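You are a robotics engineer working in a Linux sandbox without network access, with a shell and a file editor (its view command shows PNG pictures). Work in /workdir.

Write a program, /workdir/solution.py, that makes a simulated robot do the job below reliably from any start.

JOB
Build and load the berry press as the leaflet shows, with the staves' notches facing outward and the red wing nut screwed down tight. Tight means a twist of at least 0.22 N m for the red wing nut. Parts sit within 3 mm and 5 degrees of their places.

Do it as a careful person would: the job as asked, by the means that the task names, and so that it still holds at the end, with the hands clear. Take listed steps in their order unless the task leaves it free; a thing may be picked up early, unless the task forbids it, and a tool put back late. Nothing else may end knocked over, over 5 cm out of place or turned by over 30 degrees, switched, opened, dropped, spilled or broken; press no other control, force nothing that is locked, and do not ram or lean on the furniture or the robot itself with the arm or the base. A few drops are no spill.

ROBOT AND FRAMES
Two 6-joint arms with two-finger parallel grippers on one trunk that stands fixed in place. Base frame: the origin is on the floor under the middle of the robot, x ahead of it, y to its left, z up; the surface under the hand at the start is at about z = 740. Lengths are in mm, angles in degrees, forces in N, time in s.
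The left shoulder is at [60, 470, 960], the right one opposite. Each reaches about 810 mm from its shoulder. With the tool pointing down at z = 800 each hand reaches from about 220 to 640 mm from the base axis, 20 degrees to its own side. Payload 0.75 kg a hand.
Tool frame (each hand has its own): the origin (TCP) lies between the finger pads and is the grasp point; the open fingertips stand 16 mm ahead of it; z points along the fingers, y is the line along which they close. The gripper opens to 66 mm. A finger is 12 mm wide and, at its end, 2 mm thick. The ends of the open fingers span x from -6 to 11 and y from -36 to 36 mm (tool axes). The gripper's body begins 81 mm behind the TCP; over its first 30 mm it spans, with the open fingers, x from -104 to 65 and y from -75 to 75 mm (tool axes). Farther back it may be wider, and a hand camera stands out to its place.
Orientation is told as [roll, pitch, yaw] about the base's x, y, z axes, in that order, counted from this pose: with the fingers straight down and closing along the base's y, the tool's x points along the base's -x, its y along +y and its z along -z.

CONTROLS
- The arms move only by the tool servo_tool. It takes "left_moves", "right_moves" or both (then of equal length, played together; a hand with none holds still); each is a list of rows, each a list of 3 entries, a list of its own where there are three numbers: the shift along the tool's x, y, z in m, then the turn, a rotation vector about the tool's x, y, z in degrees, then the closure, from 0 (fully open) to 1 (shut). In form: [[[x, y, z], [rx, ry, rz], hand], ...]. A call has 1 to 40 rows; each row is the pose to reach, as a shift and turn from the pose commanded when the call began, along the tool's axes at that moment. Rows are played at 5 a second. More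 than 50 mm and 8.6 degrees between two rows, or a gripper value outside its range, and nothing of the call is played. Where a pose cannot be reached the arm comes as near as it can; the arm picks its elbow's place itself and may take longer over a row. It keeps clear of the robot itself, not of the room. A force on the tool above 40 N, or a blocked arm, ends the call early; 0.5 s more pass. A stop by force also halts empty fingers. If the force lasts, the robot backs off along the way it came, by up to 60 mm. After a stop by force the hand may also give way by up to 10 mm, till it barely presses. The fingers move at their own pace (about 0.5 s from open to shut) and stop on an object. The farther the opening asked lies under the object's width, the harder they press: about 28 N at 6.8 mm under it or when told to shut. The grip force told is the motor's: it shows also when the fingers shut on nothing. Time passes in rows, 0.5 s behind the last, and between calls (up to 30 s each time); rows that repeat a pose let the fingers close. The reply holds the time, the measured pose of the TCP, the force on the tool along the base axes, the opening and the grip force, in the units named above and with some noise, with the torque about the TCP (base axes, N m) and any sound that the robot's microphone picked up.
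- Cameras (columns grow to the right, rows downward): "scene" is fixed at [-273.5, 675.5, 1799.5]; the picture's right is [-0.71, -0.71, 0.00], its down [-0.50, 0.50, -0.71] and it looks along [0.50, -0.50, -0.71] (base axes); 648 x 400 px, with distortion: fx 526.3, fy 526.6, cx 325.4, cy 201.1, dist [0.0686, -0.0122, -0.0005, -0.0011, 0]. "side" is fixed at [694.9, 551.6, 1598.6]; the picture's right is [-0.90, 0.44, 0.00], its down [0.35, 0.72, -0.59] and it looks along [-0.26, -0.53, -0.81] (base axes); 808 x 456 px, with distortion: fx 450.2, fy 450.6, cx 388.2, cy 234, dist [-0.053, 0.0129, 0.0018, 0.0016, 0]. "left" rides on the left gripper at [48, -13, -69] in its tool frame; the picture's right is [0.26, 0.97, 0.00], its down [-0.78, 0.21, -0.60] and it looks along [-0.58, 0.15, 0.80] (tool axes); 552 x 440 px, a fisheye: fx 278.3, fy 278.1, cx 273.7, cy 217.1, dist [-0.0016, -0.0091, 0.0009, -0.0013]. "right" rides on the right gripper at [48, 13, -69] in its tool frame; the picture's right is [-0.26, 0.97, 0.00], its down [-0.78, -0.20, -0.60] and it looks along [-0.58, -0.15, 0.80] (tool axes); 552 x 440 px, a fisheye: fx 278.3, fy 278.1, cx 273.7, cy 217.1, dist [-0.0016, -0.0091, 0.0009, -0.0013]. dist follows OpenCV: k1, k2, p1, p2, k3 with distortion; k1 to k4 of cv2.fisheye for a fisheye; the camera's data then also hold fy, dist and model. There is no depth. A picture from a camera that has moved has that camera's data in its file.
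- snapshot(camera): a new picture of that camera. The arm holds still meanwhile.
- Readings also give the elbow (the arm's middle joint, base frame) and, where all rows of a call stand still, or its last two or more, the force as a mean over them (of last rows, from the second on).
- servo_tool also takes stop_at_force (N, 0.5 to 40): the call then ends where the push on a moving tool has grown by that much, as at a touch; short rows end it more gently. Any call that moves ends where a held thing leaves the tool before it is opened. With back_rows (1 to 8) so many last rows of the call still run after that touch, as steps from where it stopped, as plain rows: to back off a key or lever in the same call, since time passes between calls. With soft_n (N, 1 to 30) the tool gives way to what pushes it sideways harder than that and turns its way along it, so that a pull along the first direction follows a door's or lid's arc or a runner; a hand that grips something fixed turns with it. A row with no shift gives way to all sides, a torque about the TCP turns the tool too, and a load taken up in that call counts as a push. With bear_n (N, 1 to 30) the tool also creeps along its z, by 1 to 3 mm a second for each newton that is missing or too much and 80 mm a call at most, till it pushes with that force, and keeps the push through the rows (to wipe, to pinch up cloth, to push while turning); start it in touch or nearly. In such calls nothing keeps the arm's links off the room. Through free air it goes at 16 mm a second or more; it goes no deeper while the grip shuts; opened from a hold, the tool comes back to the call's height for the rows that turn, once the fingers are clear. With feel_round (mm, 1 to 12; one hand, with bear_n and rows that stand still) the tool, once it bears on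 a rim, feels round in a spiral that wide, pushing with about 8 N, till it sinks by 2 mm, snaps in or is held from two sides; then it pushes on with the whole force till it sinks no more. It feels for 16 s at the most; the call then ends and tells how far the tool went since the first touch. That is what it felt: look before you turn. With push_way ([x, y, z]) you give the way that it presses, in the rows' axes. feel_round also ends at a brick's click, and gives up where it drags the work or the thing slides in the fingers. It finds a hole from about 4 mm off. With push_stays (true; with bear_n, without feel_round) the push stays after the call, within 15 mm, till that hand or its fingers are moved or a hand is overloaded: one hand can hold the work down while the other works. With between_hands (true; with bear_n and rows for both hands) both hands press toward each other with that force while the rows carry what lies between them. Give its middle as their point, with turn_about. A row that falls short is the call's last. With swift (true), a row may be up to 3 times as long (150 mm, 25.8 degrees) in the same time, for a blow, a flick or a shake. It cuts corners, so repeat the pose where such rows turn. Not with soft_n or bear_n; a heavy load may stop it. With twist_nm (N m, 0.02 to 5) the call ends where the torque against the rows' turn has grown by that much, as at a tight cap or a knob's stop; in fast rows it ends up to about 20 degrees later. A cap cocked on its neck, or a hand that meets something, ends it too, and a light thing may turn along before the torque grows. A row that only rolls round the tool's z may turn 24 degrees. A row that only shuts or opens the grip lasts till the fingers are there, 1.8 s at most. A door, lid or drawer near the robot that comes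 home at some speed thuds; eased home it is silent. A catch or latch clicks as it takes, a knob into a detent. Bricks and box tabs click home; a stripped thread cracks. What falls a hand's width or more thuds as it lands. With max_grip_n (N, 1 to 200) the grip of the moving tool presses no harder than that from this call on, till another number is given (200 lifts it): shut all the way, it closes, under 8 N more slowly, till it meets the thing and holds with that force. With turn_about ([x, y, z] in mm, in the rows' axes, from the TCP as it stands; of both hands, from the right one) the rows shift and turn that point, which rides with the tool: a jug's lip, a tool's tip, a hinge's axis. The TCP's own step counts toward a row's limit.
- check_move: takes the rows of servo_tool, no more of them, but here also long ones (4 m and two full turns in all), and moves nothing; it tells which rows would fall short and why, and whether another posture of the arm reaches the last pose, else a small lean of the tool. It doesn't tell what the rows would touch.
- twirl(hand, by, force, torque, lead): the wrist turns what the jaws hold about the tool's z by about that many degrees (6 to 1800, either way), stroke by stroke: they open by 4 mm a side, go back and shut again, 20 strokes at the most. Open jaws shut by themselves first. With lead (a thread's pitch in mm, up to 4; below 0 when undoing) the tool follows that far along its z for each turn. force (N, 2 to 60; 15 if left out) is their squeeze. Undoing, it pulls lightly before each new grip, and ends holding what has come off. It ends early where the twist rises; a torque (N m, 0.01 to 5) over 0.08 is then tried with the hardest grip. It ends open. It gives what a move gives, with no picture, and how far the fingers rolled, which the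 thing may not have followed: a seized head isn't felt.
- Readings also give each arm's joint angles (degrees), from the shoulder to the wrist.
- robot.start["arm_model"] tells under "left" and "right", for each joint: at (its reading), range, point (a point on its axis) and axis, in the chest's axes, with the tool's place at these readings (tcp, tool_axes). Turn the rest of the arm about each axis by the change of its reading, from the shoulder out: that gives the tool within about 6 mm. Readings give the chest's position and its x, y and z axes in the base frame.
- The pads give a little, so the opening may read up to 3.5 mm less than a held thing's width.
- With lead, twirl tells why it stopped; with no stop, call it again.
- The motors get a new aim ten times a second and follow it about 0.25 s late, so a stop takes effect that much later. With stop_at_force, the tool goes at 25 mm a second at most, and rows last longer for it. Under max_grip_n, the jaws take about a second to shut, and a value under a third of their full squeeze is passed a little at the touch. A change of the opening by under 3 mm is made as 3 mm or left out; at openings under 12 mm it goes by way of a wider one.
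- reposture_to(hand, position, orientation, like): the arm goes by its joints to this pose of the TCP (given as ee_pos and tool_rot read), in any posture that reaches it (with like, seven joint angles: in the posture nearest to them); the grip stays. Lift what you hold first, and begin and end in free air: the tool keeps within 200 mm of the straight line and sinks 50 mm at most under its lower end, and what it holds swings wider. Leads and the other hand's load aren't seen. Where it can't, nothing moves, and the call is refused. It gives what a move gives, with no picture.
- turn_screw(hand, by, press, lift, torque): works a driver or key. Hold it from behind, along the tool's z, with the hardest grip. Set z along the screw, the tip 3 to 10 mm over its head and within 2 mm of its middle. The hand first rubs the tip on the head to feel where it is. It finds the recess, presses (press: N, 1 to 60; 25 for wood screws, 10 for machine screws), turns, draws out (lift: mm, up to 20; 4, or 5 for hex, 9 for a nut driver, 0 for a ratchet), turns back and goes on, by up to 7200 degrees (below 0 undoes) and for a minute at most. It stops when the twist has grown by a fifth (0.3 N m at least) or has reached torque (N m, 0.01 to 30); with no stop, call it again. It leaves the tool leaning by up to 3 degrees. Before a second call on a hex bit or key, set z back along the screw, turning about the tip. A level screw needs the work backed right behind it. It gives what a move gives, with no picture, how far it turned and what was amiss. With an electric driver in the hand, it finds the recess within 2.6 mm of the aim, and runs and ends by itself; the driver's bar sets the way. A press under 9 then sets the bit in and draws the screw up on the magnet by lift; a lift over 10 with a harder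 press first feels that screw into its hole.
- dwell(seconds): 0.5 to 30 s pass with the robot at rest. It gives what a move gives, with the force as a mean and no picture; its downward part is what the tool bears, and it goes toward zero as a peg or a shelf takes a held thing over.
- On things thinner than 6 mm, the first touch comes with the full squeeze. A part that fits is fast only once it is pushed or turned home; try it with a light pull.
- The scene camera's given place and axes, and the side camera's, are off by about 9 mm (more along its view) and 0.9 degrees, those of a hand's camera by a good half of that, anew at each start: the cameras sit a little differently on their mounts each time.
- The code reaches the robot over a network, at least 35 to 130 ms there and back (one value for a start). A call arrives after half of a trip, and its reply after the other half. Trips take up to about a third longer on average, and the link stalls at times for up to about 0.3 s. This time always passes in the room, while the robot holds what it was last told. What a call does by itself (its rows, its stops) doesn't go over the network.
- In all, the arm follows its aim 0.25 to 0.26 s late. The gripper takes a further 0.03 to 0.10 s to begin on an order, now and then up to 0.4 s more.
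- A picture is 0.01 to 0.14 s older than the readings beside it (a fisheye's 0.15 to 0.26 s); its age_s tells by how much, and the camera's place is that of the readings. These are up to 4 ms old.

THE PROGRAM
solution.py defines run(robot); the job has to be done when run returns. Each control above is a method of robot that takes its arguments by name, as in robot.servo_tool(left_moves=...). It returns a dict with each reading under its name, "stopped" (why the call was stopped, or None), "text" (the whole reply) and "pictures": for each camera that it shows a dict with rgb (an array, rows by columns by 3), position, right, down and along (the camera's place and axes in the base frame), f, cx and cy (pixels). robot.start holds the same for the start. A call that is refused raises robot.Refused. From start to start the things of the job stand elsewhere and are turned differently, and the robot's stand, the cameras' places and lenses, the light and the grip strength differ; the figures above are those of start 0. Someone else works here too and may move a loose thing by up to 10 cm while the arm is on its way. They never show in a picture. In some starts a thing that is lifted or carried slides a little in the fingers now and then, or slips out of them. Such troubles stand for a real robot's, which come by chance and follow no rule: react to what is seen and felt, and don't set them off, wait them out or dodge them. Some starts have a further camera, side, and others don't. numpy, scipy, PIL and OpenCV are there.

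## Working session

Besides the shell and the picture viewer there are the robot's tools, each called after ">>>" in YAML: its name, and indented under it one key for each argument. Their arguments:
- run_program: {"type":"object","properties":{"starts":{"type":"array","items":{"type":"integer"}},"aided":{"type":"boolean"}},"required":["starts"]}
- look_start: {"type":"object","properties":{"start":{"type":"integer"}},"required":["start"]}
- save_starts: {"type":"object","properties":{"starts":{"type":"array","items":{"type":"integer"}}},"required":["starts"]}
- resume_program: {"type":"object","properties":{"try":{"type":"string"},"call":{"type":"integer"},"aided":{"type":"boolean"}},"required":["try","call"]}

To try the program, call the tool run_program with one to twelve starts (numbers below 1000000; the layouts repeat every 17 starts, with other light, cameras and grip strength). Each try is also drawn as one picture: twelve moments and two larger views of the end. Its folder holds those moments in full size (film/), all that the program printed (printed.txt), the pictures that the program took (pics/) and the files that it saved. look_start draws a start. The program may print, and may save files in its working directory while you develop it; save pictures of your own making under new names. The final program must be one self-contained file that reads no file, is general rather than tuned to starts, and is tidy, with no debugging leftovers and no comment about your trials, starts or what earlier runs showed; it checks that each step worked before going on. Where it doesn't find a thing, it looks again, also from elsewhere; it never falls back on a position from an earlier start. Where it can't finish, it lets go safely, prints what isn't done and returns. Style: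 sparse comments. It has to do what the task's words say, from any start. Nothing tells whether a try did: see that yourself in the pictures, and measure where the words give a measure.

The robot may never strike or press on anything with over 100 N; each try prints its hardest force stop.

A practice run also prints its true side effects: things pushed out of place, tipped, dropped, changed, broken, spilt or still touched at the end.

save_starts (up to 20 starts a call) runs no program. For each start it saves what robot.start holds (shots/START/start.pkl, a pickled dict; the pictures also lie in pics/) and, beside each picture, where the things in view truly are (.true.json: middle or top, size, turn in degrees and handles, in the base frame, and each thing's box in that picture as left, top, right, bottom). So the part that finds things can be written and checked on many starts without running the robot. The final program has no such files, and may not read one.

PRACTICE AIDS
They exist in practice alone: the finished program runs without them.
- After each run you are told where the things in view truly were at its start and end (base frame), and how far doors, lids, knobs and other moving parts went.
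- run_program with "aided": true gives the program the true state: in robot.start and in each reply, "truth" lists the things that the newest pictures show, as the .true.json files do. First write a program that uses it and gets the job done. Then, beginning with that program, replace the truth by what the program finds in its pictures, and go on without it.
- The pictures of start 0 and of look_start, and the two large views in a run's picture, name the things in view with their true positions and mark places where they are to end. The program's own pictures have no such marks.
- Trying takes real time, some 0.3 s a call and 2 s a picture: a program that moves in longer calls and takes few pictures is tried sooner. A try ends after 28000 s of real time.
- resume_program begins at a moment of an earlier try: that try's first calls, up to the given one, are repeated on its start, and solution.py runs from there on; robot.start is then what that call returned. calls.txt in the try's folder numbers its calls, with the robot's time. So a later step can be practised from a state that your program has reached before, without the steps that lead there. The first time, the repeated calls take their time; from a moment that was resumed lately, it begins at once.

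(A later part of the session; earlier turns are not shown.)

```bash
cd /workdir && cat src/10_geom.py src/15_kin.py src/18_shape.py src/20_shapes.py src/22_base.py
```

```text
from functools import lru_cache

import numpy as np
import cv2
from scipy.optimize import least_squares
from scipy.spatial import ConvexHull, cKDTree
from scipy.spatial.transform import Rotation

TABLE = 740.0
EX, EY, EZ = np.eye(3)


# ---------------------------------------------------------------- geometry

def unit(v):
    v = np.asarray(v, float)
    return v / (np.linalg.norm(v, axis=-1, keepdims=True) + 1e-12)


def norm(v):
    return float(np.linalg.norm(v))


def wrap(a, period=360.0):
    return (a + period / 2) % period - period / 2


def heading(v):
    return float(np.degrees(np.arctan2(v[1], v[0])))


def polar(angle, r=1.0, z=0.0):
    return np.array([r * np.cos(np.radians(angle)), r * np.sin(np.radians(angle)), z])


def pose(x=0.0, y=0.0, z=0.0, yaw=0.0):
    T = turn(EZ * yaw)
    T[:3, 3] = x, y, z
    return T


def turn(rotvec):
    T = np.eye(4)
    T[:3, :3] = cv2.Rodrigues(np.radians(rotvec))[0]
    return T


def motion(d):
    """Pose from a shift (mm) and a rotation vector (degrees)."""
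    T = turn(d[3:])
    T[:3, 3] = d[:3]
    return T


def offset(T):
    return np.r_[T[:3, 3], Rotation.from_matrix(T[:3, :3]).as_rotvec(degrees=True)]


def inv(T):
    M = np.eye(4)
    M[:3, :3] = T[:3, :3].T
    M[:3, 3] = -T[:3, :3].T @ T[:3, 3]
    return M


def apply(T, P):
    return np.asarray(P, float) @ T[:3, :3].T + T[:3, 3]


def shifted(T, d):
    M = T.copy()
    M[:3, 3] += d
    return M


def yaw_of(T):
    return heading(T[:3, 0])


def lean_of(T):
    return float(np.degrees(np.arccos(np.clip(T[2, 2], -1, 1))))


def gap(A, B):
    """Distance and angle between two poses."""
    d = offset(inv(A) @ B)
    return norm(d[:3]), norm(d[3:])


# ---------------------------------------------------------------- kinematics

SHOULDER = {'left': np.array([60.0, 470.0, 960.0]), 'right': np.array([60.0, -470.0, 960.0])}
DOWN = turn(EY * 180)
UPPER, FORE, HAND = np.array([59.55, 0, 300.0]), 300.0, 199.8
REACH = 590.0


def forward(side, q):
    T = pose(*SHOULDER[side], q[0]) @ turn(EY * q[1]) @ pose(*UPPER) @ turn(EY * q[2]) @ pose(z=FORE, yaw=q[3])
    return T @ turn(EY * q[4]) @ pose(z=HAND, yaw=q[5])


def wrist(side, T):
    return T[:3, 3] - HAND * T[:3, 2] - SHOULDER[side]


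def joints(side, T):
    w, upper, bend = wrist(side, T), norm(UPPER), np.arctan2(UPPER[0], UPPER[2])
    elbow = np.arccos(np.clip((w @ w - upper ** 2 - FORE ** 2) / (2 * FORE * upper), -1, 1))
    lift = np.arctan2(np.hypot(w[0], w[1]), w[2]) - np.arctan2(FORE * np.sin(elbow), upper + FORE * np.cos(elbow))
    q = np.r_[heading(w), np.degrees([lift - bend, elbow + bend])]
    M = (inv(pose(yaw=q[0]) @ turn(EY * (q[1] + q[2]))) @ T)[:3, :3]
    return np.r_[q, heading(M[:, 2]), np.degrees(np.arccos(np.clip(M[2, 2], -1, 1))), heading(M[2] * [-1, 1, 1])]


def change(A, B):
    """Shift and turn from pose A to pose B, along the base axes."""
    return np.r_[B[:3, 3] - A[:3, 3], Rotation.from_matrix(B[:3, :3] @ A[:3, :3].T).as_rotvec(degrees=True)]


def jacobian(side, q):
    T = forward(side, q)
    return np.transpose([change(T, forward(side, q + 0.01 * e)) / 0.01 for e in np.eye(6)])


# ---------------------------------------------------------------- shapes

class Shape:
    """Convex pieces and turned profiles, with points along their edges."""

    def __init__(self, colour=None):
        self.colour, self.cover = colour, self
        self.edges = np.zeros((0, 14))
        self.hulls, self.cones, self.corners, self.faces, self.skins = [], [], [], [], {}

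    def add_edges(self, P, T, Na, Nb, crease, weight):
        n = len(P)
        cols = [np.broadcast_to(c, (n, 3)) for c in (P, T, Na, Nb)]
        self.edges = np.vstack([self.edges, np.c_[(*cols, np.full(n, crease), np.full(n, weight))]])

    def hull(self, points, step=4.0, weight=1.0, sharp=20.0, keep=None):
        points = np.asarray(points, float)
        h = ConvexHull(points)
        self.hulls.append(h.equations[np.unique(h.equations.round(4), axis=0, return_index=True)[1]])
        self.corners.append(points[h.vertices])
        self.faces.extend(points[h.simplices])
        for i, tri in enumerate(h.simplices if weight else []):
            for k, j in enumerate(h.neighbors[i]):
                na, nb = h.equations[i, :3], h.equations[j, :3]
                if j < i or na @ nb > 0.9999:
                    continue
                a, b = points[np.delete(tri, k)]
                n = int(norm(b - a) / step + 0.7)
                if n and (keep is None or keep(a, b)):
                    P = a + np.outer((np.arange(n) + 0.5) / n, b - a)
                    self.add_edges(P, unit(b - a), na, nb, na @ nb < np.cos(np.radians(sharp)), weight)
        return self

    def box(self, x, y, z, at=np.eye(4), **options):
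        return self.hull(apply(at, [(a, b, c) for a in x for b in y for c in z]), **options)

    def prism(self, section, x, at=np.eye(4), **options):
        """A section in y and z, drawn out along x."""
        return self.hull(apply(at, [(a, b, c) for a in x for b, c in section]), **options)

    def lathe(self, profile, centre=(0.0, 0.0), step=4.0, weight=1.0, sharp=20.0, hide=()):
        """A closed profile of (r, z), counterclockwise, turned about an upright axis."""
        prof = np.asarray(profile, float)
        side = unit(np.roll(prof, -1, 0) - prof)
        normals = np.c_[side[:, 1], -side[:, 0]]
        for i, (r, z) in enumerate(prof):
            nxt = prof[(i + 1) % len(prof)]
            if max(r, nxt[0]) > 0:
                self.cones.append([*centre, r, z, *nxt, *normals[i], step, weight])
            if r > 0:
                n = int(2 * np.pi * r / step) + 6
                a = (np.arange(n) + 0.37 * i) * 2 * np.pi / n
                out = np.c_[np.cos(a), np.sin(a), 0 * a]
                P = out * r + [*centre, z]
                na, nb = (out * m[0] + EZ * m[1] for m in (normals[i - 1], normals[i]))
                self.corners.append(P[::max(1, n // 16)])
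                if weight and i not in hide:
                    crease = normals[i - 1] @ normals[i] < np.cos(np.radians(sharp))
                    self.add_edges(P, np.cross(EZ, out), na, nb, crease, weight)
        return self

    def outline(self, eye):
        """Edge points that face the eye: place, direction, outward normal (0 at creases), weight."""
        E = self.edges
        to_eye = unit(eye - E[:, :3])
        fa, fb = (E[:, 6:9] * to_eye).sum(1), (E[:, 9:12] * to_eye).sum(1)
        rim = fa * fb < 0
        ok = rim | ((E[:, 12] > 0) & (np.minimum(fa, fb) > 0))
        rows = [np.c_[E[:, :6], unit(E[:, 6:9] + E[:, 9:12]) * rim[:, None], E[:, 13]][ok]]
        for cx, cy, r0, z0, r1, z1, a, b, step, weight in self.cones:
            e = eye - [cx, cy, 0]
            c = (r0 - b * (e[2] - z0) / a) / np.hypot(e[0], e[1] + 1e-9) if a > 0.3 and weight else 2
            n = int(np.hypot(r1 - r0, z1 - z0) / step + 0.5)
            for s in (-1, 1) if abs(c) < 1 and n else ():
                out = polar(heading(e) + s * np.degrees(np.arccos(c)))
                p0, p1 = out * r0 + [cx, cy, z0], out * r1 + [cx, cy, z1]
                P = p0 + np.outer((np.arange(n) + 0.5) / n, p1 - p0)
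                rows.append(np.c_[P, np.tile(np.r_[unit(p1 - p0), out * a + EZ * b, weight], (n, 1))])
        return np.vstack(rows)

    def hides(self, eye, P, slack=0.5):
        """Which of the points lie behind this shape as seen from the eye."""
        hidden = np.zeros(len(P), bool)
        D = P - eye
        length = np.linalg.norm(D, axis=1)
        D = D / length[:, None]
        mid, size = self.ball()
        along = D @ (mid - eye)
        near = np.flatnonzero((norm(mid - eye) ** 2 - along ** 2 < size ** 2) & (length > along - size))
        D, end, hit = D[near], length[near] - slack, hidden[near]
        with np.errstate(divide='ignore', invalid='ignore'):
            for planes in self.hulls if len(near) else ():
                rate = D @ planes[:, :3].T
                t = -(planes[:, :3] @ eye + planes[:, 3] + 0.05) / rate
                enter, leave = np.where(rate < 0, t, 0).max(1), np.where(rate >= 0, t, 1e9).min(1)
                hit |= enter < np.minimum(leave, end)
            for cx, cy, r0, z0, r1, z1, a, b, _, _ in self.cones if len(near) else ():
                e = eye - [cx, cy, 0]
                if abs(a) < 1e-6:
                    roots = [(z0 - e[2]) / D[:, 2]]
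                else:
                    k, m = r0 - b * (e[2] - z0) / a, -b * D[:, 2] / a
                    A, B = (D[:, :2] ** 2).sum(1) - m * m, D[:, :2] @ e[:2] - k * m
                    root = np.sqrt(B * B - A * (e[:2] @ e[:2] - k * k) - 1e-3)
                    roots = [(-B - root) / A, (-B + root) / A]
                for t in roots:
                    X = e + D * t[:, None]
                    s = (np.hypot(X[:, 0], X[:, 1]) - r0) / (r1 - r0) if abs(a) < 1e-6 else (X[:, 2] - z0) / (z1 - z0)
                    hit |= (t > 0) & (t < end - slack) & (s >= 0) & (s <= 1)
        hidden[near] = hit
        return hidden

    def ball(self):
        if not hasattr(self, 'points'):
            self.points = np.vstack(self.corners)
            self.middle = (self.points.min(0) + self.points.max(0)) / 2
            self.size = np.linalg.norm(self.points - self.middle, axis=1).max() + 2
        return self.middle, self.size

    def skin(self, step):
        """Points all over the surface, about a step apart."""
        if step not in self.skins:
            P = []
            for a, b, c in self.faces:
                n = int(max(norm(a - b), norm(b - c), norm(c - a)) / step * 1.5) + 1
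                u, v = np.triu_indices(n + 1)
                P.append(a + np.outer(u, b - c) / n + np.outer(v, c - a) / n)
            for cx, cy, r0, z0, r1, z1, *_ in self.cones:
                for r, z in np.linspace((r0, z0), (r1, z1), int(np.hypot(r1 - r0, z1 - z0) / step) + 2):
                    a = np.linspace(0, 2 * np.pi, int(2 * np.pi * r / step) + 2)
                    P.append(np.c_[cx + r * np.cos(a), cy + r * np.sin(a), z + 0 * a])
            P = np.vstack(P)
            P = P[np.argsort(-np.linalg.norm(P - self.ball()[0], axis=1))]
            self.skins[step] = P[np.unique(np.floor(P / step), axis=0, return_index=True)[1]]
        return self.skins[step]


def finger_shape(side):
    def points(rows):
        return [(x, side * y, z) for x, y, z in rows]
    blade = [(8.8, 0, 16), (-0.9, 0, 16), (8.8, 2.1, 16), (-0.9, 2.1, 16),
             (20.2, 5.7, -42), (20.2, 27.8, -42), (-25.8, 6.9, -54), (-25.8, 26, -54)]
    shape = Shape('dark').hull(points(blade), step=1.5, sharp=120, keep=lambda a, b: max(a[2], b[2]) > 0)
    swollen = [(x + np.sign(x - 4), y + (1 if i % 2 * (i > 3) or i in (2, 3) else -1), z + 1) for i, (x, y, z) in enumerate(blade)]
    shape.cover = Shape().hull(points(swollen), weight=0)
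    knuckle = [(21, -41), (26, -46), (28, -54), (25, -61), (20, -80), (-26, -80), (-27, -52)]
    shape.cover.hull(points([(x, y, z) for x, z in knuckle for y in (4.5, 29)]), weight=0)
    return shape


FINGERS = {side: finger_shape(side) for side in (-1, 1)}


def fingers(width, **options):
    return [Body(FINGERS[side], pose(y=side * width / 2), **options) for side in (-1, 1)]


def hand_shape(side):
    body = Shape().box((-26, 26), (-76, 76), (-112, -76), weight=0).box((-104, -20), (-24, 24), (-140, -92), weight=0)
    return body.box((25, 68), (side * 3, side * 25), (-95, -66), weight=0).box((-35, 35), (-35, 35), (-235, -110), weight=0)


HANDS = {'left': hand_shape(-1), 'right': hand_shape(1)}


@lru_cache(None)
def hand_cloud(side, width):
    """Points on the gripper's body and its fingers, in the tool's frame."""
    clouds = [HANDS[side].skin(7)]
    for way, finger in FINGERS.items():
        tip, rest = finger.skin(2), finger.cover.skin(5)
        clouds.append(np.vstack([tip[tip[:, 2] > -25], rest[rest[:, 2] <= -25]]) + EY * way * width / 2)
    return np.vstack(clouds)


def base_shape():
    s = Shape('green').lathe([(0, 39.7), (91.6, 39.7), (93.5, 46), (97, 62), (91.5, 62), (91.5, FLOOR), (0, FLOOR)], hide=(5,), sharp=40)
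    top, slant = 67.3, np.tan(np.radians(18))
    for k in range(10):
        at = pose(yaw=18 + 36 * k)
        wall = [(77.3, FLOOR), (77.3, top), (72.1, top), (70.2, 64.6), (70.2, FLOOR)]
        s.hull(apply(at, [(r, side * r * slant, z) for side in (-1, 1) for r, z in wall]), sharp=35,
               keep=lambda a, b: min(a[2], b[2]) > 60 and norm(a - b) > 20)
        lip = [(50.6, FLOOR), (50.6, top), (54.2, top), (55.2, 65.5), (55.2, FLOOR)]
        s.hull(apply(at, [(r, y, z) for y in (-10, 10) for r, z in lip]), sharp=35, keep=lambda a, b: max(a[2], b[2]) > 60)
        wedge = [(59, 3.2, FLOOR), (59, 3.2, 64), (59.6, 2.2, top), (73.4, 7.9, FLOOR), (73.4, 7.9, 64), (73.4, 6.7, top)]
        s.hull(apply(pose(yaw=36 * k), [(r, side * y, z) for side in (-1, 1) for r, y, z in wedge]), sharp=35,
               keep=lambda a, b: min(a[2], b[2]) > 66)
    s.prism([(-9.1, FLOOR), (9.1, FLOOR), (6.4, 57.4), (-6.4, 57.4)], (-46, 46))
    leg = [(105.7, 10, 2.5), (88, 10, 2.5), (76.6, 12.8, 39.7), (50, 12.8, 39.7)]
    for a in (90, 210, 330):
        s.hull(apply(pose(yaw=a), [(r, side * y, z) for side in (-1, 1) for r, y, z in leg]), keep=lambda a, b: min(a[2], b[2]) < 30)
    return s


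FLOOR, SPINDLE_TOP = 50.0, 216.0
BASE = base_shape()
SPINDLE = Shape('steel').lathe([(0, 57), (6.9, 57), (6.9, SPINDLE_TOP - 4), (3.9, SPINDLE_TOP), (0, SPINDLE_TOP)], hide=(1,))
PRESS = [(BASE, np.eye(4)), (SPINDLE, np.eye(4))]
SPOUT = Shape().box((-8, 8), (-127, -85), (15, 50), weight=0)
```

```bash
cd /workdir && cat src/24_parts.py src/30_view.py src/32_colours.py src/35_fit.py
```

```text
def arc(r, y, n):
    a = np.degrees(np.arcsin(y / r))
    return [polar(b, r)[:2] for b in np.linspace(a, 180 - a, n)]


def stave_shape(w=14.5, t=7, zs=77.3, yt=1.4, zc=90.5, ytt=-1.6, yb=-6.5, zf=5, ft=1.0, fw=1.0, tw=14, H=95):
    s = Shape('oak').hull([(a * x, b * y, z) for a in (-1, 1) for b in (-1, 1)
                           for x, y, z in ((w - fw, t - ft, 0), (w, t, zf), (w, t, zs))], step=2.5, sharp=40)
    return s.prism([(-t, zs), (yt, zs), (yt, zc), (ytt, H), (yb, H), (-t, zc)], (-tw, tw), step=2, sharp=40)


def hoop_shape(Ri=67, Ro=73, H=16, L=91.5, lw=10.2, Rc=68.5, zc=7):
    s = Shape('green').lathe([(Rc, 0), (Ro, 0), (Ro, H), (Ri, H), (Ri, zc)], sharp=50)
    for side in (-1, 1):
        s.box((side * (Ro - 1), side * L), (-lw, lw), (0, H), step=2.5)
    return s


def bag_shape(R=48.5, y0=11.5, H=62, zc=55, Rt=46, yt=12.8, zb=9.3, Rb=44.7):
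    rings = ((Rb, y0 + 1, 0), (R, y0, zb), (R, y0, zc), (Rt, yt, H))
    return Shape('berry').hull([(x, y - 29.5, z) for r, flat, z in rings for x, y in arc(r, flat, 17)], step=3, sharp=80)


def board_shape(R=53, H=13.7, ky=28, kr=7.8, kb=5.8, kh=40, y0=0.3, hr=9):
    s = Shape('beech')
    outer, inner = arc(R, y0, 25), arc(hr, y0, 5)
    for k in range(4):
        s.hull([(x, y - 26.5, z) for x, y in outer[6 * k:6 * k + 7] + inner[k:k + 2] for z in (0, H)], step=3, sharp=40,
               keep=lambda a, b: norm(a - b) < 30 or max(a[1], b[1]) < -26)
    return s.lathe([(0, H), (kb, H), (kr, kh), (0, kh)], centre=(0, ky - 26.5), step=2, hide=(1,))


def block_shape(a=12, b=28, H=36):
    return Shape('walnut').box((-a, a), (-b, b), (0, H), step=2.5)


def plate_shape(R=37.6, t=5.5, rb=15.8, H=19.5, rh=7.6):
    s = Shape('grey').lathe([(rh, t - 0.5), (R, t - 0.5), (R, t), (rb, t), (rb, H), (rh, H)], step=2.5, hide=(0,))
    return s.lathe([(rh, 0), (R - 1, 0), (R - 1, t - 1), (rh, t - 1)], weight=0)


def nut_shape(R=16.6, H=24.8, rh=6.7, L=44.5, t=5.3, z0=5.4, z1=24.4, ze=13.8, xe=33):
    s = Shape('red').lathe([(rh, 0), (R, 0), (R, H), (rh, H)], step=2.5)
    for side in (-1, 1):
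        s.hull([(side * x, y, z) for y in (-t, t) for x, z in ((14, z0), (xe, z0), (L, ze), (L, z1), (14, z1))], step=2.5, sharp=50)
    return s


class Kind:
    """A kind of part, or a group of them: shape, the turn after which it looks the same, and its level as supplied."""

    def __init__(self, name, shape, period, level=TABLE, slots=(np.eye(4),)):
        self.name, self.shape, self.period, self.level = name, shape, period, level
        self.parts = [(shape, at) for at in slots]
        corners = np.vstack([apply(at, np.vstack(shape.corners)) for at in slots])
        self.middle = (corners.min(0) + corners.max(0)) / 2
        self.radius = np.linalg.norm(corners - self.middle, axis=1).max()


BAG = Kind('pulp bag', bag_shape(), 360, TABLE + 4)
STAVE = Kind('stave', stave_shape(), 360, TABLE + 8)
HOOP = Kind('hoop', hoop_shape(), 180)
BOARD = Kind('half board', board_shape(), 360)
BLOCK = Kind('block', block_shape(), 180)
PLATE = Kind('plate', plate_shape(), 15)
NUT = Kind('wing nut', nut_shape(), 180)
BAG_PAIR = Kind('tray', BAG.shape, 180, BAG.level, [pose(yaw=a) @ pose(y=35) for a in (0, 180)])
STAVE_ROWS = Kind('rack', STAVE.shape, 360, STAVE.level, [pose(x, y) for y in (30, -30) for x in range(-88, 89, 44)])
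RACK = Kind('rack', Shape().box((-117, 117), (-47, 47), (-8, 11), weight=0), 180)
TRAY = Kind('tray', Shape().box((-68, 68), (-77, 77), (-4, 12), weight=0), 180)


# ---------------------------------------------------------------- pictures

class Lens:
    def __init__(self, pic):
        self.f = np.array([pic['f'], pic.get('fy', pic['f'])])
        self.c = np.array([pic['cx'], pic['cy']])
        self.k = np.asarray(pic.get('dist', np.zeros(5)), float)
        self.fisheye = pic.get('model') == 'fisheye'
        self.size = np.array(pic['rgb'].shape[1::-1])

    def project(self, Q):
        k = self.k
        r = np.hypot(Q[..., 0], Q[..., 1]) + 1e-9
        if self.fisheye:
            a = np.minimum(np.arctan2(r, Q[..., 2]), 1.5)
            m = a * (1 + a ** 2 * (k[0] + a ** 2 * (k[1] + a ** 2 * (k[2] + a ** 2 * k[3]))))
        else:
            a = np.minimum(r / np.maximum(Q[..., 2], 1e-3), 1.5)
            m = a * (1 + a ** 2 * (k[0] + a ** 2 * k[1]))
        return Q[..., :2] * (m / r)[..., None] * self.f + self.c

    def rays(self, uv):
        K = np.array([[self.f[0], 0, self.c[0]], [0, self.f[1], self.c[1]], [0, 0, 1]])
        undistort = cv2.fisheye.undistortPoints if self.fisheye else cv2.undistortPoints
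        xy = undistort(np.asarray(uv, float).reshape(-1, 1, 2), K, self.k).reshape(-1, 2)
        return unit(np.c_[xy, np.ones(len(xy))])

    def inside(self, uv, margin=3):
        ok = (uv > margin).all(-1) & (uv < self.size - 1 - margin).all(-1)
        return ok & (np.linalg.norm((uv - self.c) / self.f, axis=-1) < 1.0) if self.fisheye else ok


def camera_pose(pic):
    T = np.eye(4)
    T[:3, :3] = Rotation.from_matrix(np.array([pic['right'], pic['down'], pic['along']]).T).as_matrix()
    T[:3, 3] = pic['position']
    return T


def sample(image, uv):
    uv = np.asarray(uv, np.float32)
    flat = uv.reshape(-1, 2)
    rows = -(-len(flat) // 1024)
    grid = np.resize(flat, (max(rows, 1), 1024, 2)) if len(flat) else np.zeros((1, 1024, 2), np.float32)
    out = cv2.remap(image, grid, None, cv2.INTER_LINEAR, borderMode=cv2.BORDER_REPLICATE)
    return out.reshape(-1, *image.shape[2:])[:len(flat)].reshape(*uv.shape[:-1], *image.shape[2:])


def above(x, level, soft):
    return np.clip((x - level) / (2 * soft) + 0.5, 0, 1)


def between(x, low, high, soft):
    return above(x, low, soft) - above(x, high, soft)


# Tones are logarithms, counted from the table's colour.
COLOURS = {
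    'green': lambda light, red, blue: above(-red, 0.22, 0.08),
    'dark': lambda light, red, blue: above(-light, 0.5, 0.25),
    'steel': lambda light, red, blue: 0.5 + 0 * light,
    'oak': lambda light, red, blue: above(red, 0.16, 0.05) * above(-blue, 0.1, 0.06),
    'walnut': lambda light, red, blue: between(red, 0.19, 0.55, 0.05) * between(blue, -0.3, 0.08, 0.05),
    'red': lambda light, red, blue: above(red - blue, 0.4, 0.1) * above(red, 0.55, 0.1),
    'berry': lambda light, red, blue: above(red, 0.08, 0.06) * above(blue - 0.4 * red, 0.03, 0.05),
    'beech': lambda light, red, blue: above(red - blue + 0.17 * np.minimum(light, 0), 0.08, 0.11) * above(-red, -0.21, 0.04),
    'grey': lambda light, red, blue: above(blue - red, 0.11, 0.05) * between(red, -0.2, 0.08, 0.04),
    'table': lambda light, red, blue: between(red, -0.08, 0.1, 0.02) * between(blue, -0.18, 0.11, 0.02) * above(light, -0.9, 0.1),
    'paper': lambda light, red, blue: above(blue - red, 0.16, 0.04) * above(light, -0.5, 0.1),
}


class View:
    """A picture, with its camera's mount on the tool and the tool's estimated pose."""

    def __init__(self, pic, tool, mount, white=np.zeros(3), own=()):
        self.pic, self.lens = pic, Lens(pic)
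        self.tool, self.mount, self.own = tool, mount, list(own)
        logs = np.log(cv2.GaussianBlur(pic['rgb'].astype(np.float32), (0, 0), 0.6) + 10) - np.float32(white)
        r, g, b = np.moveaxis(logs, 2, 0)
        self.tones = np.dstack([(r + g + b) / 3, r - g, b - g])
        self.masks = {}

    @property
    def camera(self):
        return self.tool @ self.mount

    def project(self, P):
        return self.lens.project(apply(inv(self.camera), P))

    def on_level(self, uv, z):
        D = self.lens.rays(uv) @ self.camera[:3, :3].T
        eye = self.camera[:3, 3]
        return eye + D * ((z - eye[2]) / np.minimum(D[:, 2], -1e-3))[:, None]

    def mask(self, colour):
        if colour not in self.masks:
            self.masks[colour] = COLOURS[colour](*np.moveaxis(self.tones, 2, 0)).astype(np.float32)
        return self.masks[colour]

    def clear(self):
        """1 where the picture shows neither the lens's rim nor the hand."""
        if 'clear' not in self.masks:
            mask = self.lens.inside(np.dstack(np.meshgrid(*map(np.arange, self.lens.size))), 0).astype(np.float32)
            for shape, T, _ in solids(self, []):
                for corners in shape.cover.corners:
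                    P = (corners + (corners[:, None] - corners) * np.linspace(0, 1, 6)[:, None, None, None]).reshape(-1, 3)
                    cv2.fillConvexPoly(mask, cv2.convexHull(self.project(apply(T, P)).astype(np.int32)), 0)
            self.masks['clear'] = mask
        return self.masks['clear']


class Body:
    """Shapes whose common pose a fit may change by about sigma, along and about the axes of a pivot."""

    def __init__(self, parts, T, sigma=0.0, held=False, pivot=None, seen=1.0):
        self.parts = [(parts, np.eye(4))] if isinstance(parts, Shape) else parts
        self.held, self.seen, self.prior = held, seen, T
        self.pivot = pivot if pivot is not None else np.eye(4) if held else pose(*T[:3, 3], yaw_of(T))
        self.sigma = np.maximum(np.broadcast_to(sigma, 6), 1e-3)
        self.d = np.zeros(6)
        self.score, self.count, self.spread = 0.0, 0, self.sigma

    @property
    def T(self):
        return self.pivot @ motion(self.d) @ inv(self.pivot) @ self.prior

    def placed(self, view):
        return view.tool @ self.T if self.held else self.T


def solids(view, bodies):
    return [(shape, body.placed(view) @ at, body.seen) for body in bodies + view.own for shape, at in body.parts]


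def covered(eye, P, things):
    hidden = np.zeros(len(P), bool)
    for shape, T, seen in things:
        M = inv(T)
        hidden[~hidden] = (shape if seen else shape.cover).hides(apply(M, eye), apply(M, P[~hidden]))
    return hidden


class Trace:
    """The edge points of one shape that a view shows, and the steps in the picture near them."""

    def __init__(self, view, shape, T, things, cropped=True):
        eye = view.camera[:3, 3]
        E = shape.outline(apply(inv(T), eye))
        E[:, :9] = np.c_[apply(T, E[:, :3]), E[:, 3:6] @ T[:3, :3].T, E[:, 6:9] @ T[:3, :3].T]
        E = E[view.lens.inside(view.project(E[:, :3]))] if cropped else E[np.abs(E[:, 6:9]).sum(1) > 0]
        E = E[~covered(eye, E[:, :3], things)]
        self.colour, self.P, self.uv = shape.colour, E[:, :3], view.project(E[:, :3])
        along = view.project(self.P + 0.1 * E[:, 3:6]) - self.uv
        self.normal = unit(along) @ [[0, 1], [-1, 0]]
        self.normal[((view.project(self.P + 0.1 * E[:, 6:9]) - self.uv) * self.normal).sum(1) < 0] *= -1
        self.weight = E[:, 9] * np.minimum(1, np.linalg.norm(along, axis=1) / 0.07)
        self.rim = np.abs(E[:, 6:9]).sum(1) > 0
        if self.rim.any():
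            beyond = eye + 1500 * view.lens.rays((self.uv + 2.5 * self.normal)[self.rim]) @ view.camera[:3, :3].T
            self.rim[self.rim] = ~covered(eye, beyond, [t for t in things if t[0].colour == shape.colour])

    def search(self, view, reach):
        s = np.arange(-reach - 4, reach + 5.0)
        line = self.uv[:, None] + s[:, None] * self.normal[:, None]
        side = (self.normal @ [[0, 1], [-1, 0]])[:, None] * 1.2
        tones = sum(sample(view.tones, line + k * side) for k in (-1, 0, 1)) / 3
        step = np.linalg.norm((tones[:, 2:] - tones[:, :-2]) * [1.0, 1.5, 1.5], axis=2)
        a, b, c = step[:, 2:-4], step[:, 3:-3], step[:, 4:-2]
        self.place = s[4:-4] + np.clip(0.5 * (a - c) / np.minimum(a - 2 * b + c, -1e-6), -0.5, 0.5)
        self.strength = np.where((b >= a) & (b > c) & (b > 0.025), b ** 2 / (b ** 2 + 0.07 ** 2), 0)
        m = sample(view.mask(self.colour), line)
        inner, outer = (m[:, 1:-7] + m[:, 2:-6]) / 2, (m[:, 6:-2] + m[:, 7:-1]) / 2
        self.strength *= np.where(self.rim[:, None], (0.02 + inner) * (1 - 0.9 * outer), 0.4 * (0.05 + inner * outer))
        self.strength *= view.lens.inside(line[:, 4:-4], 2)

    def pull(self, view, X, width):
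        """How far off the nearby steps lie, how well they match, and how that changes with each point."""
        now = view.project(X)
        miss = self.place - ((now - self.uv) * self.normal).sum(1)[:, None]
        like = self.strength * np.exp(-0.5 * (miss / width) ** 2)
        total = like.sum(1)
        grad = np.stack([((view.project(X + 0.1 * e) - now) * self.normal).sum(1) for e in np.eye(3)], 1) / 0.1
        return (like * miss).sum(1) / (total + 1e-9), total, grad


def fit(view, bodies, tool_sigma=0.0, reach=10, finest=0.8):
    """Moves the bodies and the view's tool pose till the bodies' edges lie on the picture's."""
    hand = Body([], view.tool, tool_sigma, pivot=pose(*view.tool[:3, 3]))
    watched = [b for b in bodies if b.seen]
    free = [hand] + [b for b in watched if b.sigma.max() > 0.01]
    stiffness = np.concatenate([b.sigma ** -2.0 for b in free])
    width = reach / 2
    while True:
        things, traces = solids(view, bodies), []
        for b in watched:
            for shape, at in b.parts:
                trace = Trace(view, shape, b.placed(view) @ at, things)
                trace.search(view, int(2.5 * width) + 1)
                traces.append((b, trace, apply(inv(b.placed(view)), trace.P)))
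        for w in np.maximum(width * np.array([1, 1, 0.8, 0.65, 0.55]), finest):
            H, g = np.diag(stiffness), -stiffness * np.concatenate([b.d for b in free])
            for b in watched:
                b.count = b.matched = 1e-9
            for b, trace, P in traces:
                X = apply(b.placed(view), P)
                miss, total, grad = trace.pull(view, X, w)
                weight = trace.weight * np.where(trace.rim, 1, min(1, (1.5 / w) ** 2))
                trust = weight * total / (total + 0.08)
                b.count, b.matched = b.count + weight.sum(), b.matched + trust.sum()
                trust *= b.seen * np.minimum(1, 0.25 + total) / (4 * min(w, 2.5) ** 2)
                J = np.zeros((len(X), len(g)))
                for i, f in enumerate(free):
                    if f is b or (f is hand and not b.held):
                        G = view.tool @ f.pivot if f.held else f.pivot
                        arm = np.radians(np.cross(X - apply(G, f.d[:3]), grad))
                        J[:, 6 * i:6 * i + 6] = np.c_[grad @ G[:3, :3], arm @ G[:3, :3]] * (1 if f is b else -1)
                H += J.T @ (J * trust[:, None])
                g += J.T @ (trust * miss)
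            for b, step in zip(free, np.linalg.solve(H, g).reshape(-1, 6)):
                b.d = b.d + step
            view.tool = hand.T
        if width <= finest:
            break
        width = max(width * 0.5, finest)
    for b in watched:
        b.score = b.matched / (b.count + 1)
    for b, spread in zip(free, np.sqrt(np.diag(np.linalg.inv(H))).reshape(-1, 6)):
        b.spread = spread
    view.spread, view.knowledge = hand.spread, np.linalg.inv(np.linalg.inv(H)[:6, :6]) - np.diag(stiffness[:6])
```

```bash
cd /workdir && cat src/37_find.py src/38_calib.py src/40_arm.py
```

```text
def hunt(view, parts, starts, reach):
    """For each start pose, the nearby level shift at which the outline best fences in the parts' colour."""
    colour = parts[0][0].colour
    blur = max(1.0, reach / 12)
    mask = cv2.GaussianBlur(view.mask(colour), (0, 0), blur)
    clear = view.clear()
    grid = np.stack(np.meshgrid(*[np.linspace(-reach, reach, 13)] * 2), -1).reshape(-1, 1, 2)
    found = []
    for T in starts:
        things = [(shape, T @ at, 1) for shape, at in parts]
        traces = [Trace(view, shape, at, things, False) for shape, at, _ in things]
        uv, normal = (np.vstack([getattr(t, name)[t.rim] for t in traces]) for name in ('uv', 'normal'))
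        if len(uv) < 8:
            continue
        every = len(uv) // 120 + 1
        uv, normal = uv[::every] + grid, normal[::every] * 1.8 * blur
        match = ((sample(mask, uv - normal) - sample(mask, uv + normal)) * sample(clear, uv)).mean(1)
        middle = apply(T, parts[0][0].ball()[0])
        moved = view.on_level(view.project(middle) + grid[match.argmax()], middle[2])[0]
        found.append((match.max(), shifted(T, moved - middle)))
    return sorted(found, key=lambda f: -f[0])


def blobs(view, colour, level, least):
    """Where the patches of a colour lie at that level, and their areas in square millimetres."""
    mask = cv2.morphologyEx((view.mask(colour) * view.clear() > 0.5).astype(np.uint8), cv2.MORPH_OPEN, np.ones((3, 3)))
    _, _, stats, middles = cv2.connectedComponentsWithStats(mask)
    found = []
    for pixels, uv in zip(stats[1:, cv2.CC_STAT_AREA], middles[1:]):
        p = view.on_level(uv, level)[0]
        scale = norm(p - view.camera[:3, 3]) / view.lens.f[0]
        if pixels * scale ** 2 > least and pixels > 40 and 120 < p[0] < 800 and abs(p[1]) < 750:
            found.append((p, pixels * scale ** 2, scale))
    return found


def merit(view, body):
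    """How well a fitted body matches: its edges, the colour they fence in, and how much of it is in view."""
    things, eye = solids(view, [body]), view.camera[:3, 3]
    steps, shown = [[0]], []
    for shape, T, _ in things[:len(body.parts)]:
        trace, mask = Trace(view, shape, T, things), view.mask(shape.colour)
        steps.append((sample(mask, trace.uv - 3 * trace.normal) - sample(mask, trace.uv + 3 * trace.normal))[trace.rim])
        uv = view.project(apply(T, shape.skin(6)))
        shown.append((sample(view.clear(), uv) * view.lens.inside(uv)).mean())
    return body.score * np.concatenate(steps).mean() * np.mean(shown)


def spot(view, kind, near=None, within=0.0):
    """Bodies of a kind that the view shows upright on their level, the best first."""
    tool, found = view.tool, []
    for p, area, scale in blobs(view, kind.shape.colour, kind.level + kind.middle[2], 0.35 * kind.radius ** 2):
        if area > 12 * kind.radius ** 2 or scale > 2.0 or (near is not None and norm((p - near)[:2]) > within):
            continue
        starts = [pose(p[0], p[1], kind.level, yaw) for yaw in range(0, kind.period, 15)]
        tried = []
        for match, T in hunt(view, kind.parts, starts, min(0.8 * kind.radius, 50) / scale):
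            if match < 0.12 or len(tried) == 3:
                break
            if all(abs(wrap(yaw_of(T) - yaw_of(S), kind.period)) > 35 for S in tried):
                tried.append(T)
                T = hunt(view, kind.parts, [T @ pose(yaw=a) for a in (-6, 0, 6)], 12)[0][1]
                body = Body(kind.parts, T, (8, 8, 0, 0, 0, 10))
                fit(view, [body], (0, 0, 3, 0.3, 0.3, 0), reach=int(3 + 6 / scale))
                body.merit = merit(view, body)
                view.tool = tool
                found.append(body)
    return sorted(found, key=lambda b: -b.merit)


def floor_plan(views):
    """How near the table's front edge lies, and points of the table where the leaflet or a wall stands."""
    P = np.stack(np.meshgrid(np.arange(120, 900, 6.0), np.arange(-800, 800, 6.0), TABLE), -1)[:, :, 0]
    wood, paper = np.zeros((2, *P.shape[:2]))
    for view in views:
        uv = view.project(P)
        sees = sample(view.clear(), uv) * view.lens.inside(uv) * (np.linalg.norm(P - view.camera[:3, 3], axis=2) < 750)
        wood += sees * sample(view.mask('table'), uv)
        paper += sees * sample(view.mask('paper'), uv)
    bare = cv2.morphologyEx((wood > 0.7).astype(np.uint8), cv2.MORPH_OPEN, np.ones((5, 5)))
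    front = np.median(P[0, bare.argmax(1), 0][np.abs(P[:, 0, 1]) < 250]) + 20
    _, labels, stats, _ = cv2.connectedComponentsWithStats(((paper > np.maximum(wood, 0.7)) & (P[..., 0] > 560)).astype(np.uint8))
    walls = ((labels > 0) & (stats[labels, cv2.CC_STAT_AREA] > 300)).astype(np.uint8)
    return front, P[cv2.morphologyEx(walls, cv2.MORPH_CLOSE, np.ones((9, 9))) > 0]


def sight_base(view, tool_sigma):
    """The best match of the base in a view, as (merit, pose), or None; the view's tool pose is left as it was."""
    tool, best = view.tool, None
    for p, _, scale in blobs(view, 'green', TABLE + FLOOR, 7000):
        found = hunt(view, PRESS[:1], [pose(p[0], p[1], TABLE, yaw) for yaw in range(0, 120, 12)], 40 / scale)
        found = found and hunt(view, PRESS[:1], [found[0][1] @ pose(yaw=yaw) for yaw in range(-12, 13, 4)], 12 / scale)
        for yaw in (0, 120, 240) if found and found[0][0] > 0.2 else ():
            body = Body(PRESS, found[0][1] @ pose(yaw=yaw), (12, 12, 0, 0, 0, 3))
            fit(view, [body], tool_sigma, reach=16)
            view.tool = tool
            if body.score > 0.55 and (best is None or body.score > best[1].score):
                best = (found[0][0] * body.score, body)
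    return best and (best[0], best[1].T)


def calibrate(views):
    """The base's pose and both arms' joint offsets that agree with the survey's pictures."""
    loose = (10, 10, 10, 2.5, 2.5, 2.5)
    sightings = [(view, *found) for view in views for found in [sight_base(view, loose)] if found]
    if not sightings:
        return None, None

    def backing(T):
        return [(view, merit, S) for view, merit, S in sightings
                if norm(S[:3, 3] - T[:3, 3]) < 120 and abs(wrap(yaw_of(S) - yaw_of(T))) < 17]
    sightings = max((backing(T) for _, _, T in sightings), key=lambda group: sum(merit for _, merit, _ in group))
    seen = []
    for view, _, T in sightings:
        fit(view, [Body(PRESS, T)], loose, reach=12)
        scatter = np.linalg.inv(view.knowledge) + np.diag([2, 2, 2, 0.4, 0.4, 0.4]) ** 2
        seen.append((view, inv(T) @ view.tool, np.linalg.cholesky(np.linalg.inv(scatter)).T))

    def unpack(x):
        return pose(x[0], x[1], TABLE, x[2]), dict(zip(SHOULDER, x[3:].reshape(2, 6)))

    def misses(x):
        base, offsets = unpack(x)
        return np.concatenate([weight @ change(forward(view.side, view.q + offsets[view.side]), base @ tool)
                               for view, tool, weight in seen] + [x[3:] / 2])
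    T = sightings[0][2]
    return unpack(least_squares(misses, np.r_[T[:2, 3], yaw_of(T), np.zeros(12)], loss='soft_l1', f_scale=2).x)


# ---------------------------------------------------------------- arms

OPEN = 66.0
SAG = np.array([0, 1.05, 0.55, 0, 0, 0])
FRICTION = np.array([0.15, 0.8, 0.5, 0.18, 0.25, 0.2])
MOUNTS = {'left': motion(np.array([47.7, -12.55, -69.1, -31.169, -23.951, 72.437])),
          'right': motion(np.array([47.4, 12.55, -69.85, -25.687, -33.353, 100.797]))}
FAST, CARRY, SLOW, CREEP = (46, 8.2), (34, 7), (12, 4), (4, 2)


class Slipped(Exception):
    """A move was cut short, or a part left the fingers."""


class Arm:
    """One arm. Poses are true ones: the joints' offsets, sag and friction are allowed for here."""

    def __init__(self, robot, side):
        self.robot, self.side = robot, side
        self.mount, self.white = MOUNTS[side], np.zeros(3)
        self.offset = self.bias = self.way = np.zeros(6)
        self.sag, self.closure, self.command, self.synced = SAG, 0.0, None, False
        self.held = self.grip = None
        self.note(robot.start)
        self.command = self.q

    def note(self, reply):
        T = np.eye(4)
        T[:3, :3] = Rotation.from_euler('xyz', reply[self.side + '_tool_rot'], degrees=True).as_matrix()
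        T[:3, 3] = reply[self.side + '_ee_pos']
        self.reply, self.q = reply, joints(self.side, T @ DOWN)
        self.width, self.squeeze = reply[self.side + '_gripper_width'], reply[self.side + '_grasp_force']

    @property
    def tool(self):
        return forward(self.side, self.q + self.offset)

    def sync(self):
        """Makes the commanded pose a known one."""
        T = forward(self.side, self.q - SAG) @ DOWN
        try:
            self.note(self.robot.reposture_to(hand=self.side, position=T[:3, 3].tolist(),
                                              orientation=Rotation.from_matrix(T[:3, :3]).as_euler('xyz', degrees=True).tolist()))
        except self.robot.Refused:
            return
        self.command, self.synced = joints(self.side, T @ DOWN), True

    def send(self, commands, closures=None, **options):
        """Plays joint commands as rows, in as few calls as may be."""
        closures = [self.closure] * len(commands) if closures is None else closures
        while len(commands):
            start, rows, turned = inv(forward(self.side, self.command)), [], 0.0
            for k, q in enumerate(commands[:40]):
                turned += gap(forward(self.side, commands[k - 1] if k else self.command), forward(self.side, q))[1]
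                if turned > 176:
                    break
                d = offset(start @ forward(self.side, q))
                rows.append([(d[:3] / 1000).tolist(), d[3:].tolist(), float(closures[k])])
            n = len(rows)
            self.note(self.robot.servo_tool(**{self.side + '_moves': rows}, **options))
            self.command, self.closure, commands, closures = commands[n - 1], closures[n - 1], commands[n:], closures[n:]
            if self.reply['stopped']:
                log('STOPPED', self.reply['stopped'], self.reply['text'][:300])  #D
                self.command, self.synced = self.q - SAG, False
                raise Slipped(self.reply['stopped'])

    def rows(self, path, pace):
        """Commands, a row apart, along a path of true joint angles; friction is led by its width."""
        q, line = self.q, [self.command]
        for goal in np.asarray(path) - self.offset:
            self.way = np.where(np.abs(goal - q) > 0.04, np.sign(goal - q), self.way)
            q = np.where(np.abs(goal - q) > 0.04, goal, q)
            end = q - self.sag + FRICTION * self.way
            line.extend(np.linspace(line[-1], end, int(np.abs(end - line[-1]).max() / 3) + 2)[1:])
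        poses = [forward(self.side, q) for q in line]
        length = np.cumsum([0] + [max(np.divide(gap(a, b), pace)) + 1e-6 for a, b in zip(poses, poses[1:])])
        marks = np.linspace(0, length[-1], int(length[-1]) + 2)[1:]
        return list(np.transpose([np.interp(marks, length, column) for column in np.transpose(line)]))

    def follow(self, path, pace=SLOW, rest=2, **options):
        rows = self.rows(path, pace)
        self.send(rows + rows[-1:] * rest, **options)
        self.sag = np.clip(self.q - self.command + FRICTION * self.way, SAG - 0.6, SAG + 0.6)

    def line(self, goal, start=None):
        """Joint angles along a straight move of the tool."""
        start = self.tool if start is None else start
        d = change(start, goal)
        steps = np.linspace(0, 1, int(norm(d[:3]) / 12) + 2)[1:]
        return [joints(self.side, shifted(pose(*start[:3, 3]) @ turn(d[3:] * s) @ pose(*-start[:3, 3]) @ start, d[:3] * s))
                for s in steps]

    def move(self, goal, pace=SLOW, **options):
        self.follow(self.line(goal), pace, **options)

    def miss(self, goal, point):
        return np.r_[apply(goal, point) - apply(self.tool, point), change(self.tool, goal)[3:]]

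    def settle(self, goal, point=np.zeros(3), within=0.5):
        """Brings a point that rides with the tool to its place; the wrist, with least friction, does the last bit."""
        for _ in range(3):
            d = self.miss(goal, point)
            if norm(d[:2]) < 3.5 and abs(d[2]) < 2 and norm(d[3:5]) < 1.2:
                break
            self.move(goal)
        for _ in range(4):
            d = self.miss(goal, point)
            if norm(d[:2]) < within and abs(d[5]) < 0.8:
                break
            J = jacobian(self.side, self.q + self.offset)
            J[:3] += np.cross(np.radians(J[3:].T), self.tool[:3, :3] @ point).T
            weight = np.array([3, 3, 0.2, 0.3, 0.3, 1])
            dq = np.linalg.lstsq(J[:, 3:] * weight[:, None], d * weight, rcond=None)[0]
            self.follow([self.q + self.offset + np.r_[0, 0, 0, np.clip(dq, -2, 2)]], rest=1)
        log('settled', self.miss(goal, point))  #D

    def open(self, width=OPEN):
        self.held = None
        self.send([self.command] * 3, [1 - min(width, OPEN) / OPEN] * 3, max_grip_n=200)

    def close(self, force):
        self.send([self.command] * 4, [1.0] * 4, max_grip_n=force)

    def picture(self):
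        return self.robot.snapshot(camera=self.side)['pictures'][self.side]

    def view(self, pic=None, q=None, width=None):
        q = self.q if q is None else q
        view = View(pic or self.picture(), forward(self.side, q + self.offset), self.mount, self.white,
                    fingers(width or self.width, held=True, seen=0))
        view.side, view.q = self.side, q
        return view

    def adopt(self, view):
        """Takes the tool pose that a fit has found."""
        self.offset = joints(self.side, view.tool) - view.q

    def tune_camera(self, shots):
        """The table's colour, and the camera's place as the open fingers show it."""
        grid = np.mgrid[60:500:6, 20:200:6].reshape(2, -1).T
        samples = []
        for pic, q in shots:
            view = self.view(pic, q)
            P = view.on_level(grid, TABLE)
            u, v = grid[view.lens.inside(grid) & (P[:, 0] > 300) & (P[:, 0] < 620) & (np.abs(P[:, 1]) < 560)].T
            samples.append(np.log(pic['rgb'][v, u] + 10.0))
        self.white = np.median(np.vstack(samples), 0)
        mean = dict(shots[0][0], rgb=np.mean([pic['rgb'] for pic, _ in shots], 0))
        fits = []
        for depth in (0, -6, 6):
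            view, pair = View(mean, np.eye(4), MOUNTS[self.side] @ pose(z=depth), self.white), fingers(self.width)
            fit(view, pair, (4, 4, 4, 0.35, 0.35, 0.35), reach=36)
            fits.append((min(finger.score for finger in pair), view.camera))
        self.mount = max(fits, key=lambda f: f[0])[1]
        log(self.side, 'mount', change(MOUNTS[self.side], self.mount), [round(f[0], 2) for f in fits])  #D
```

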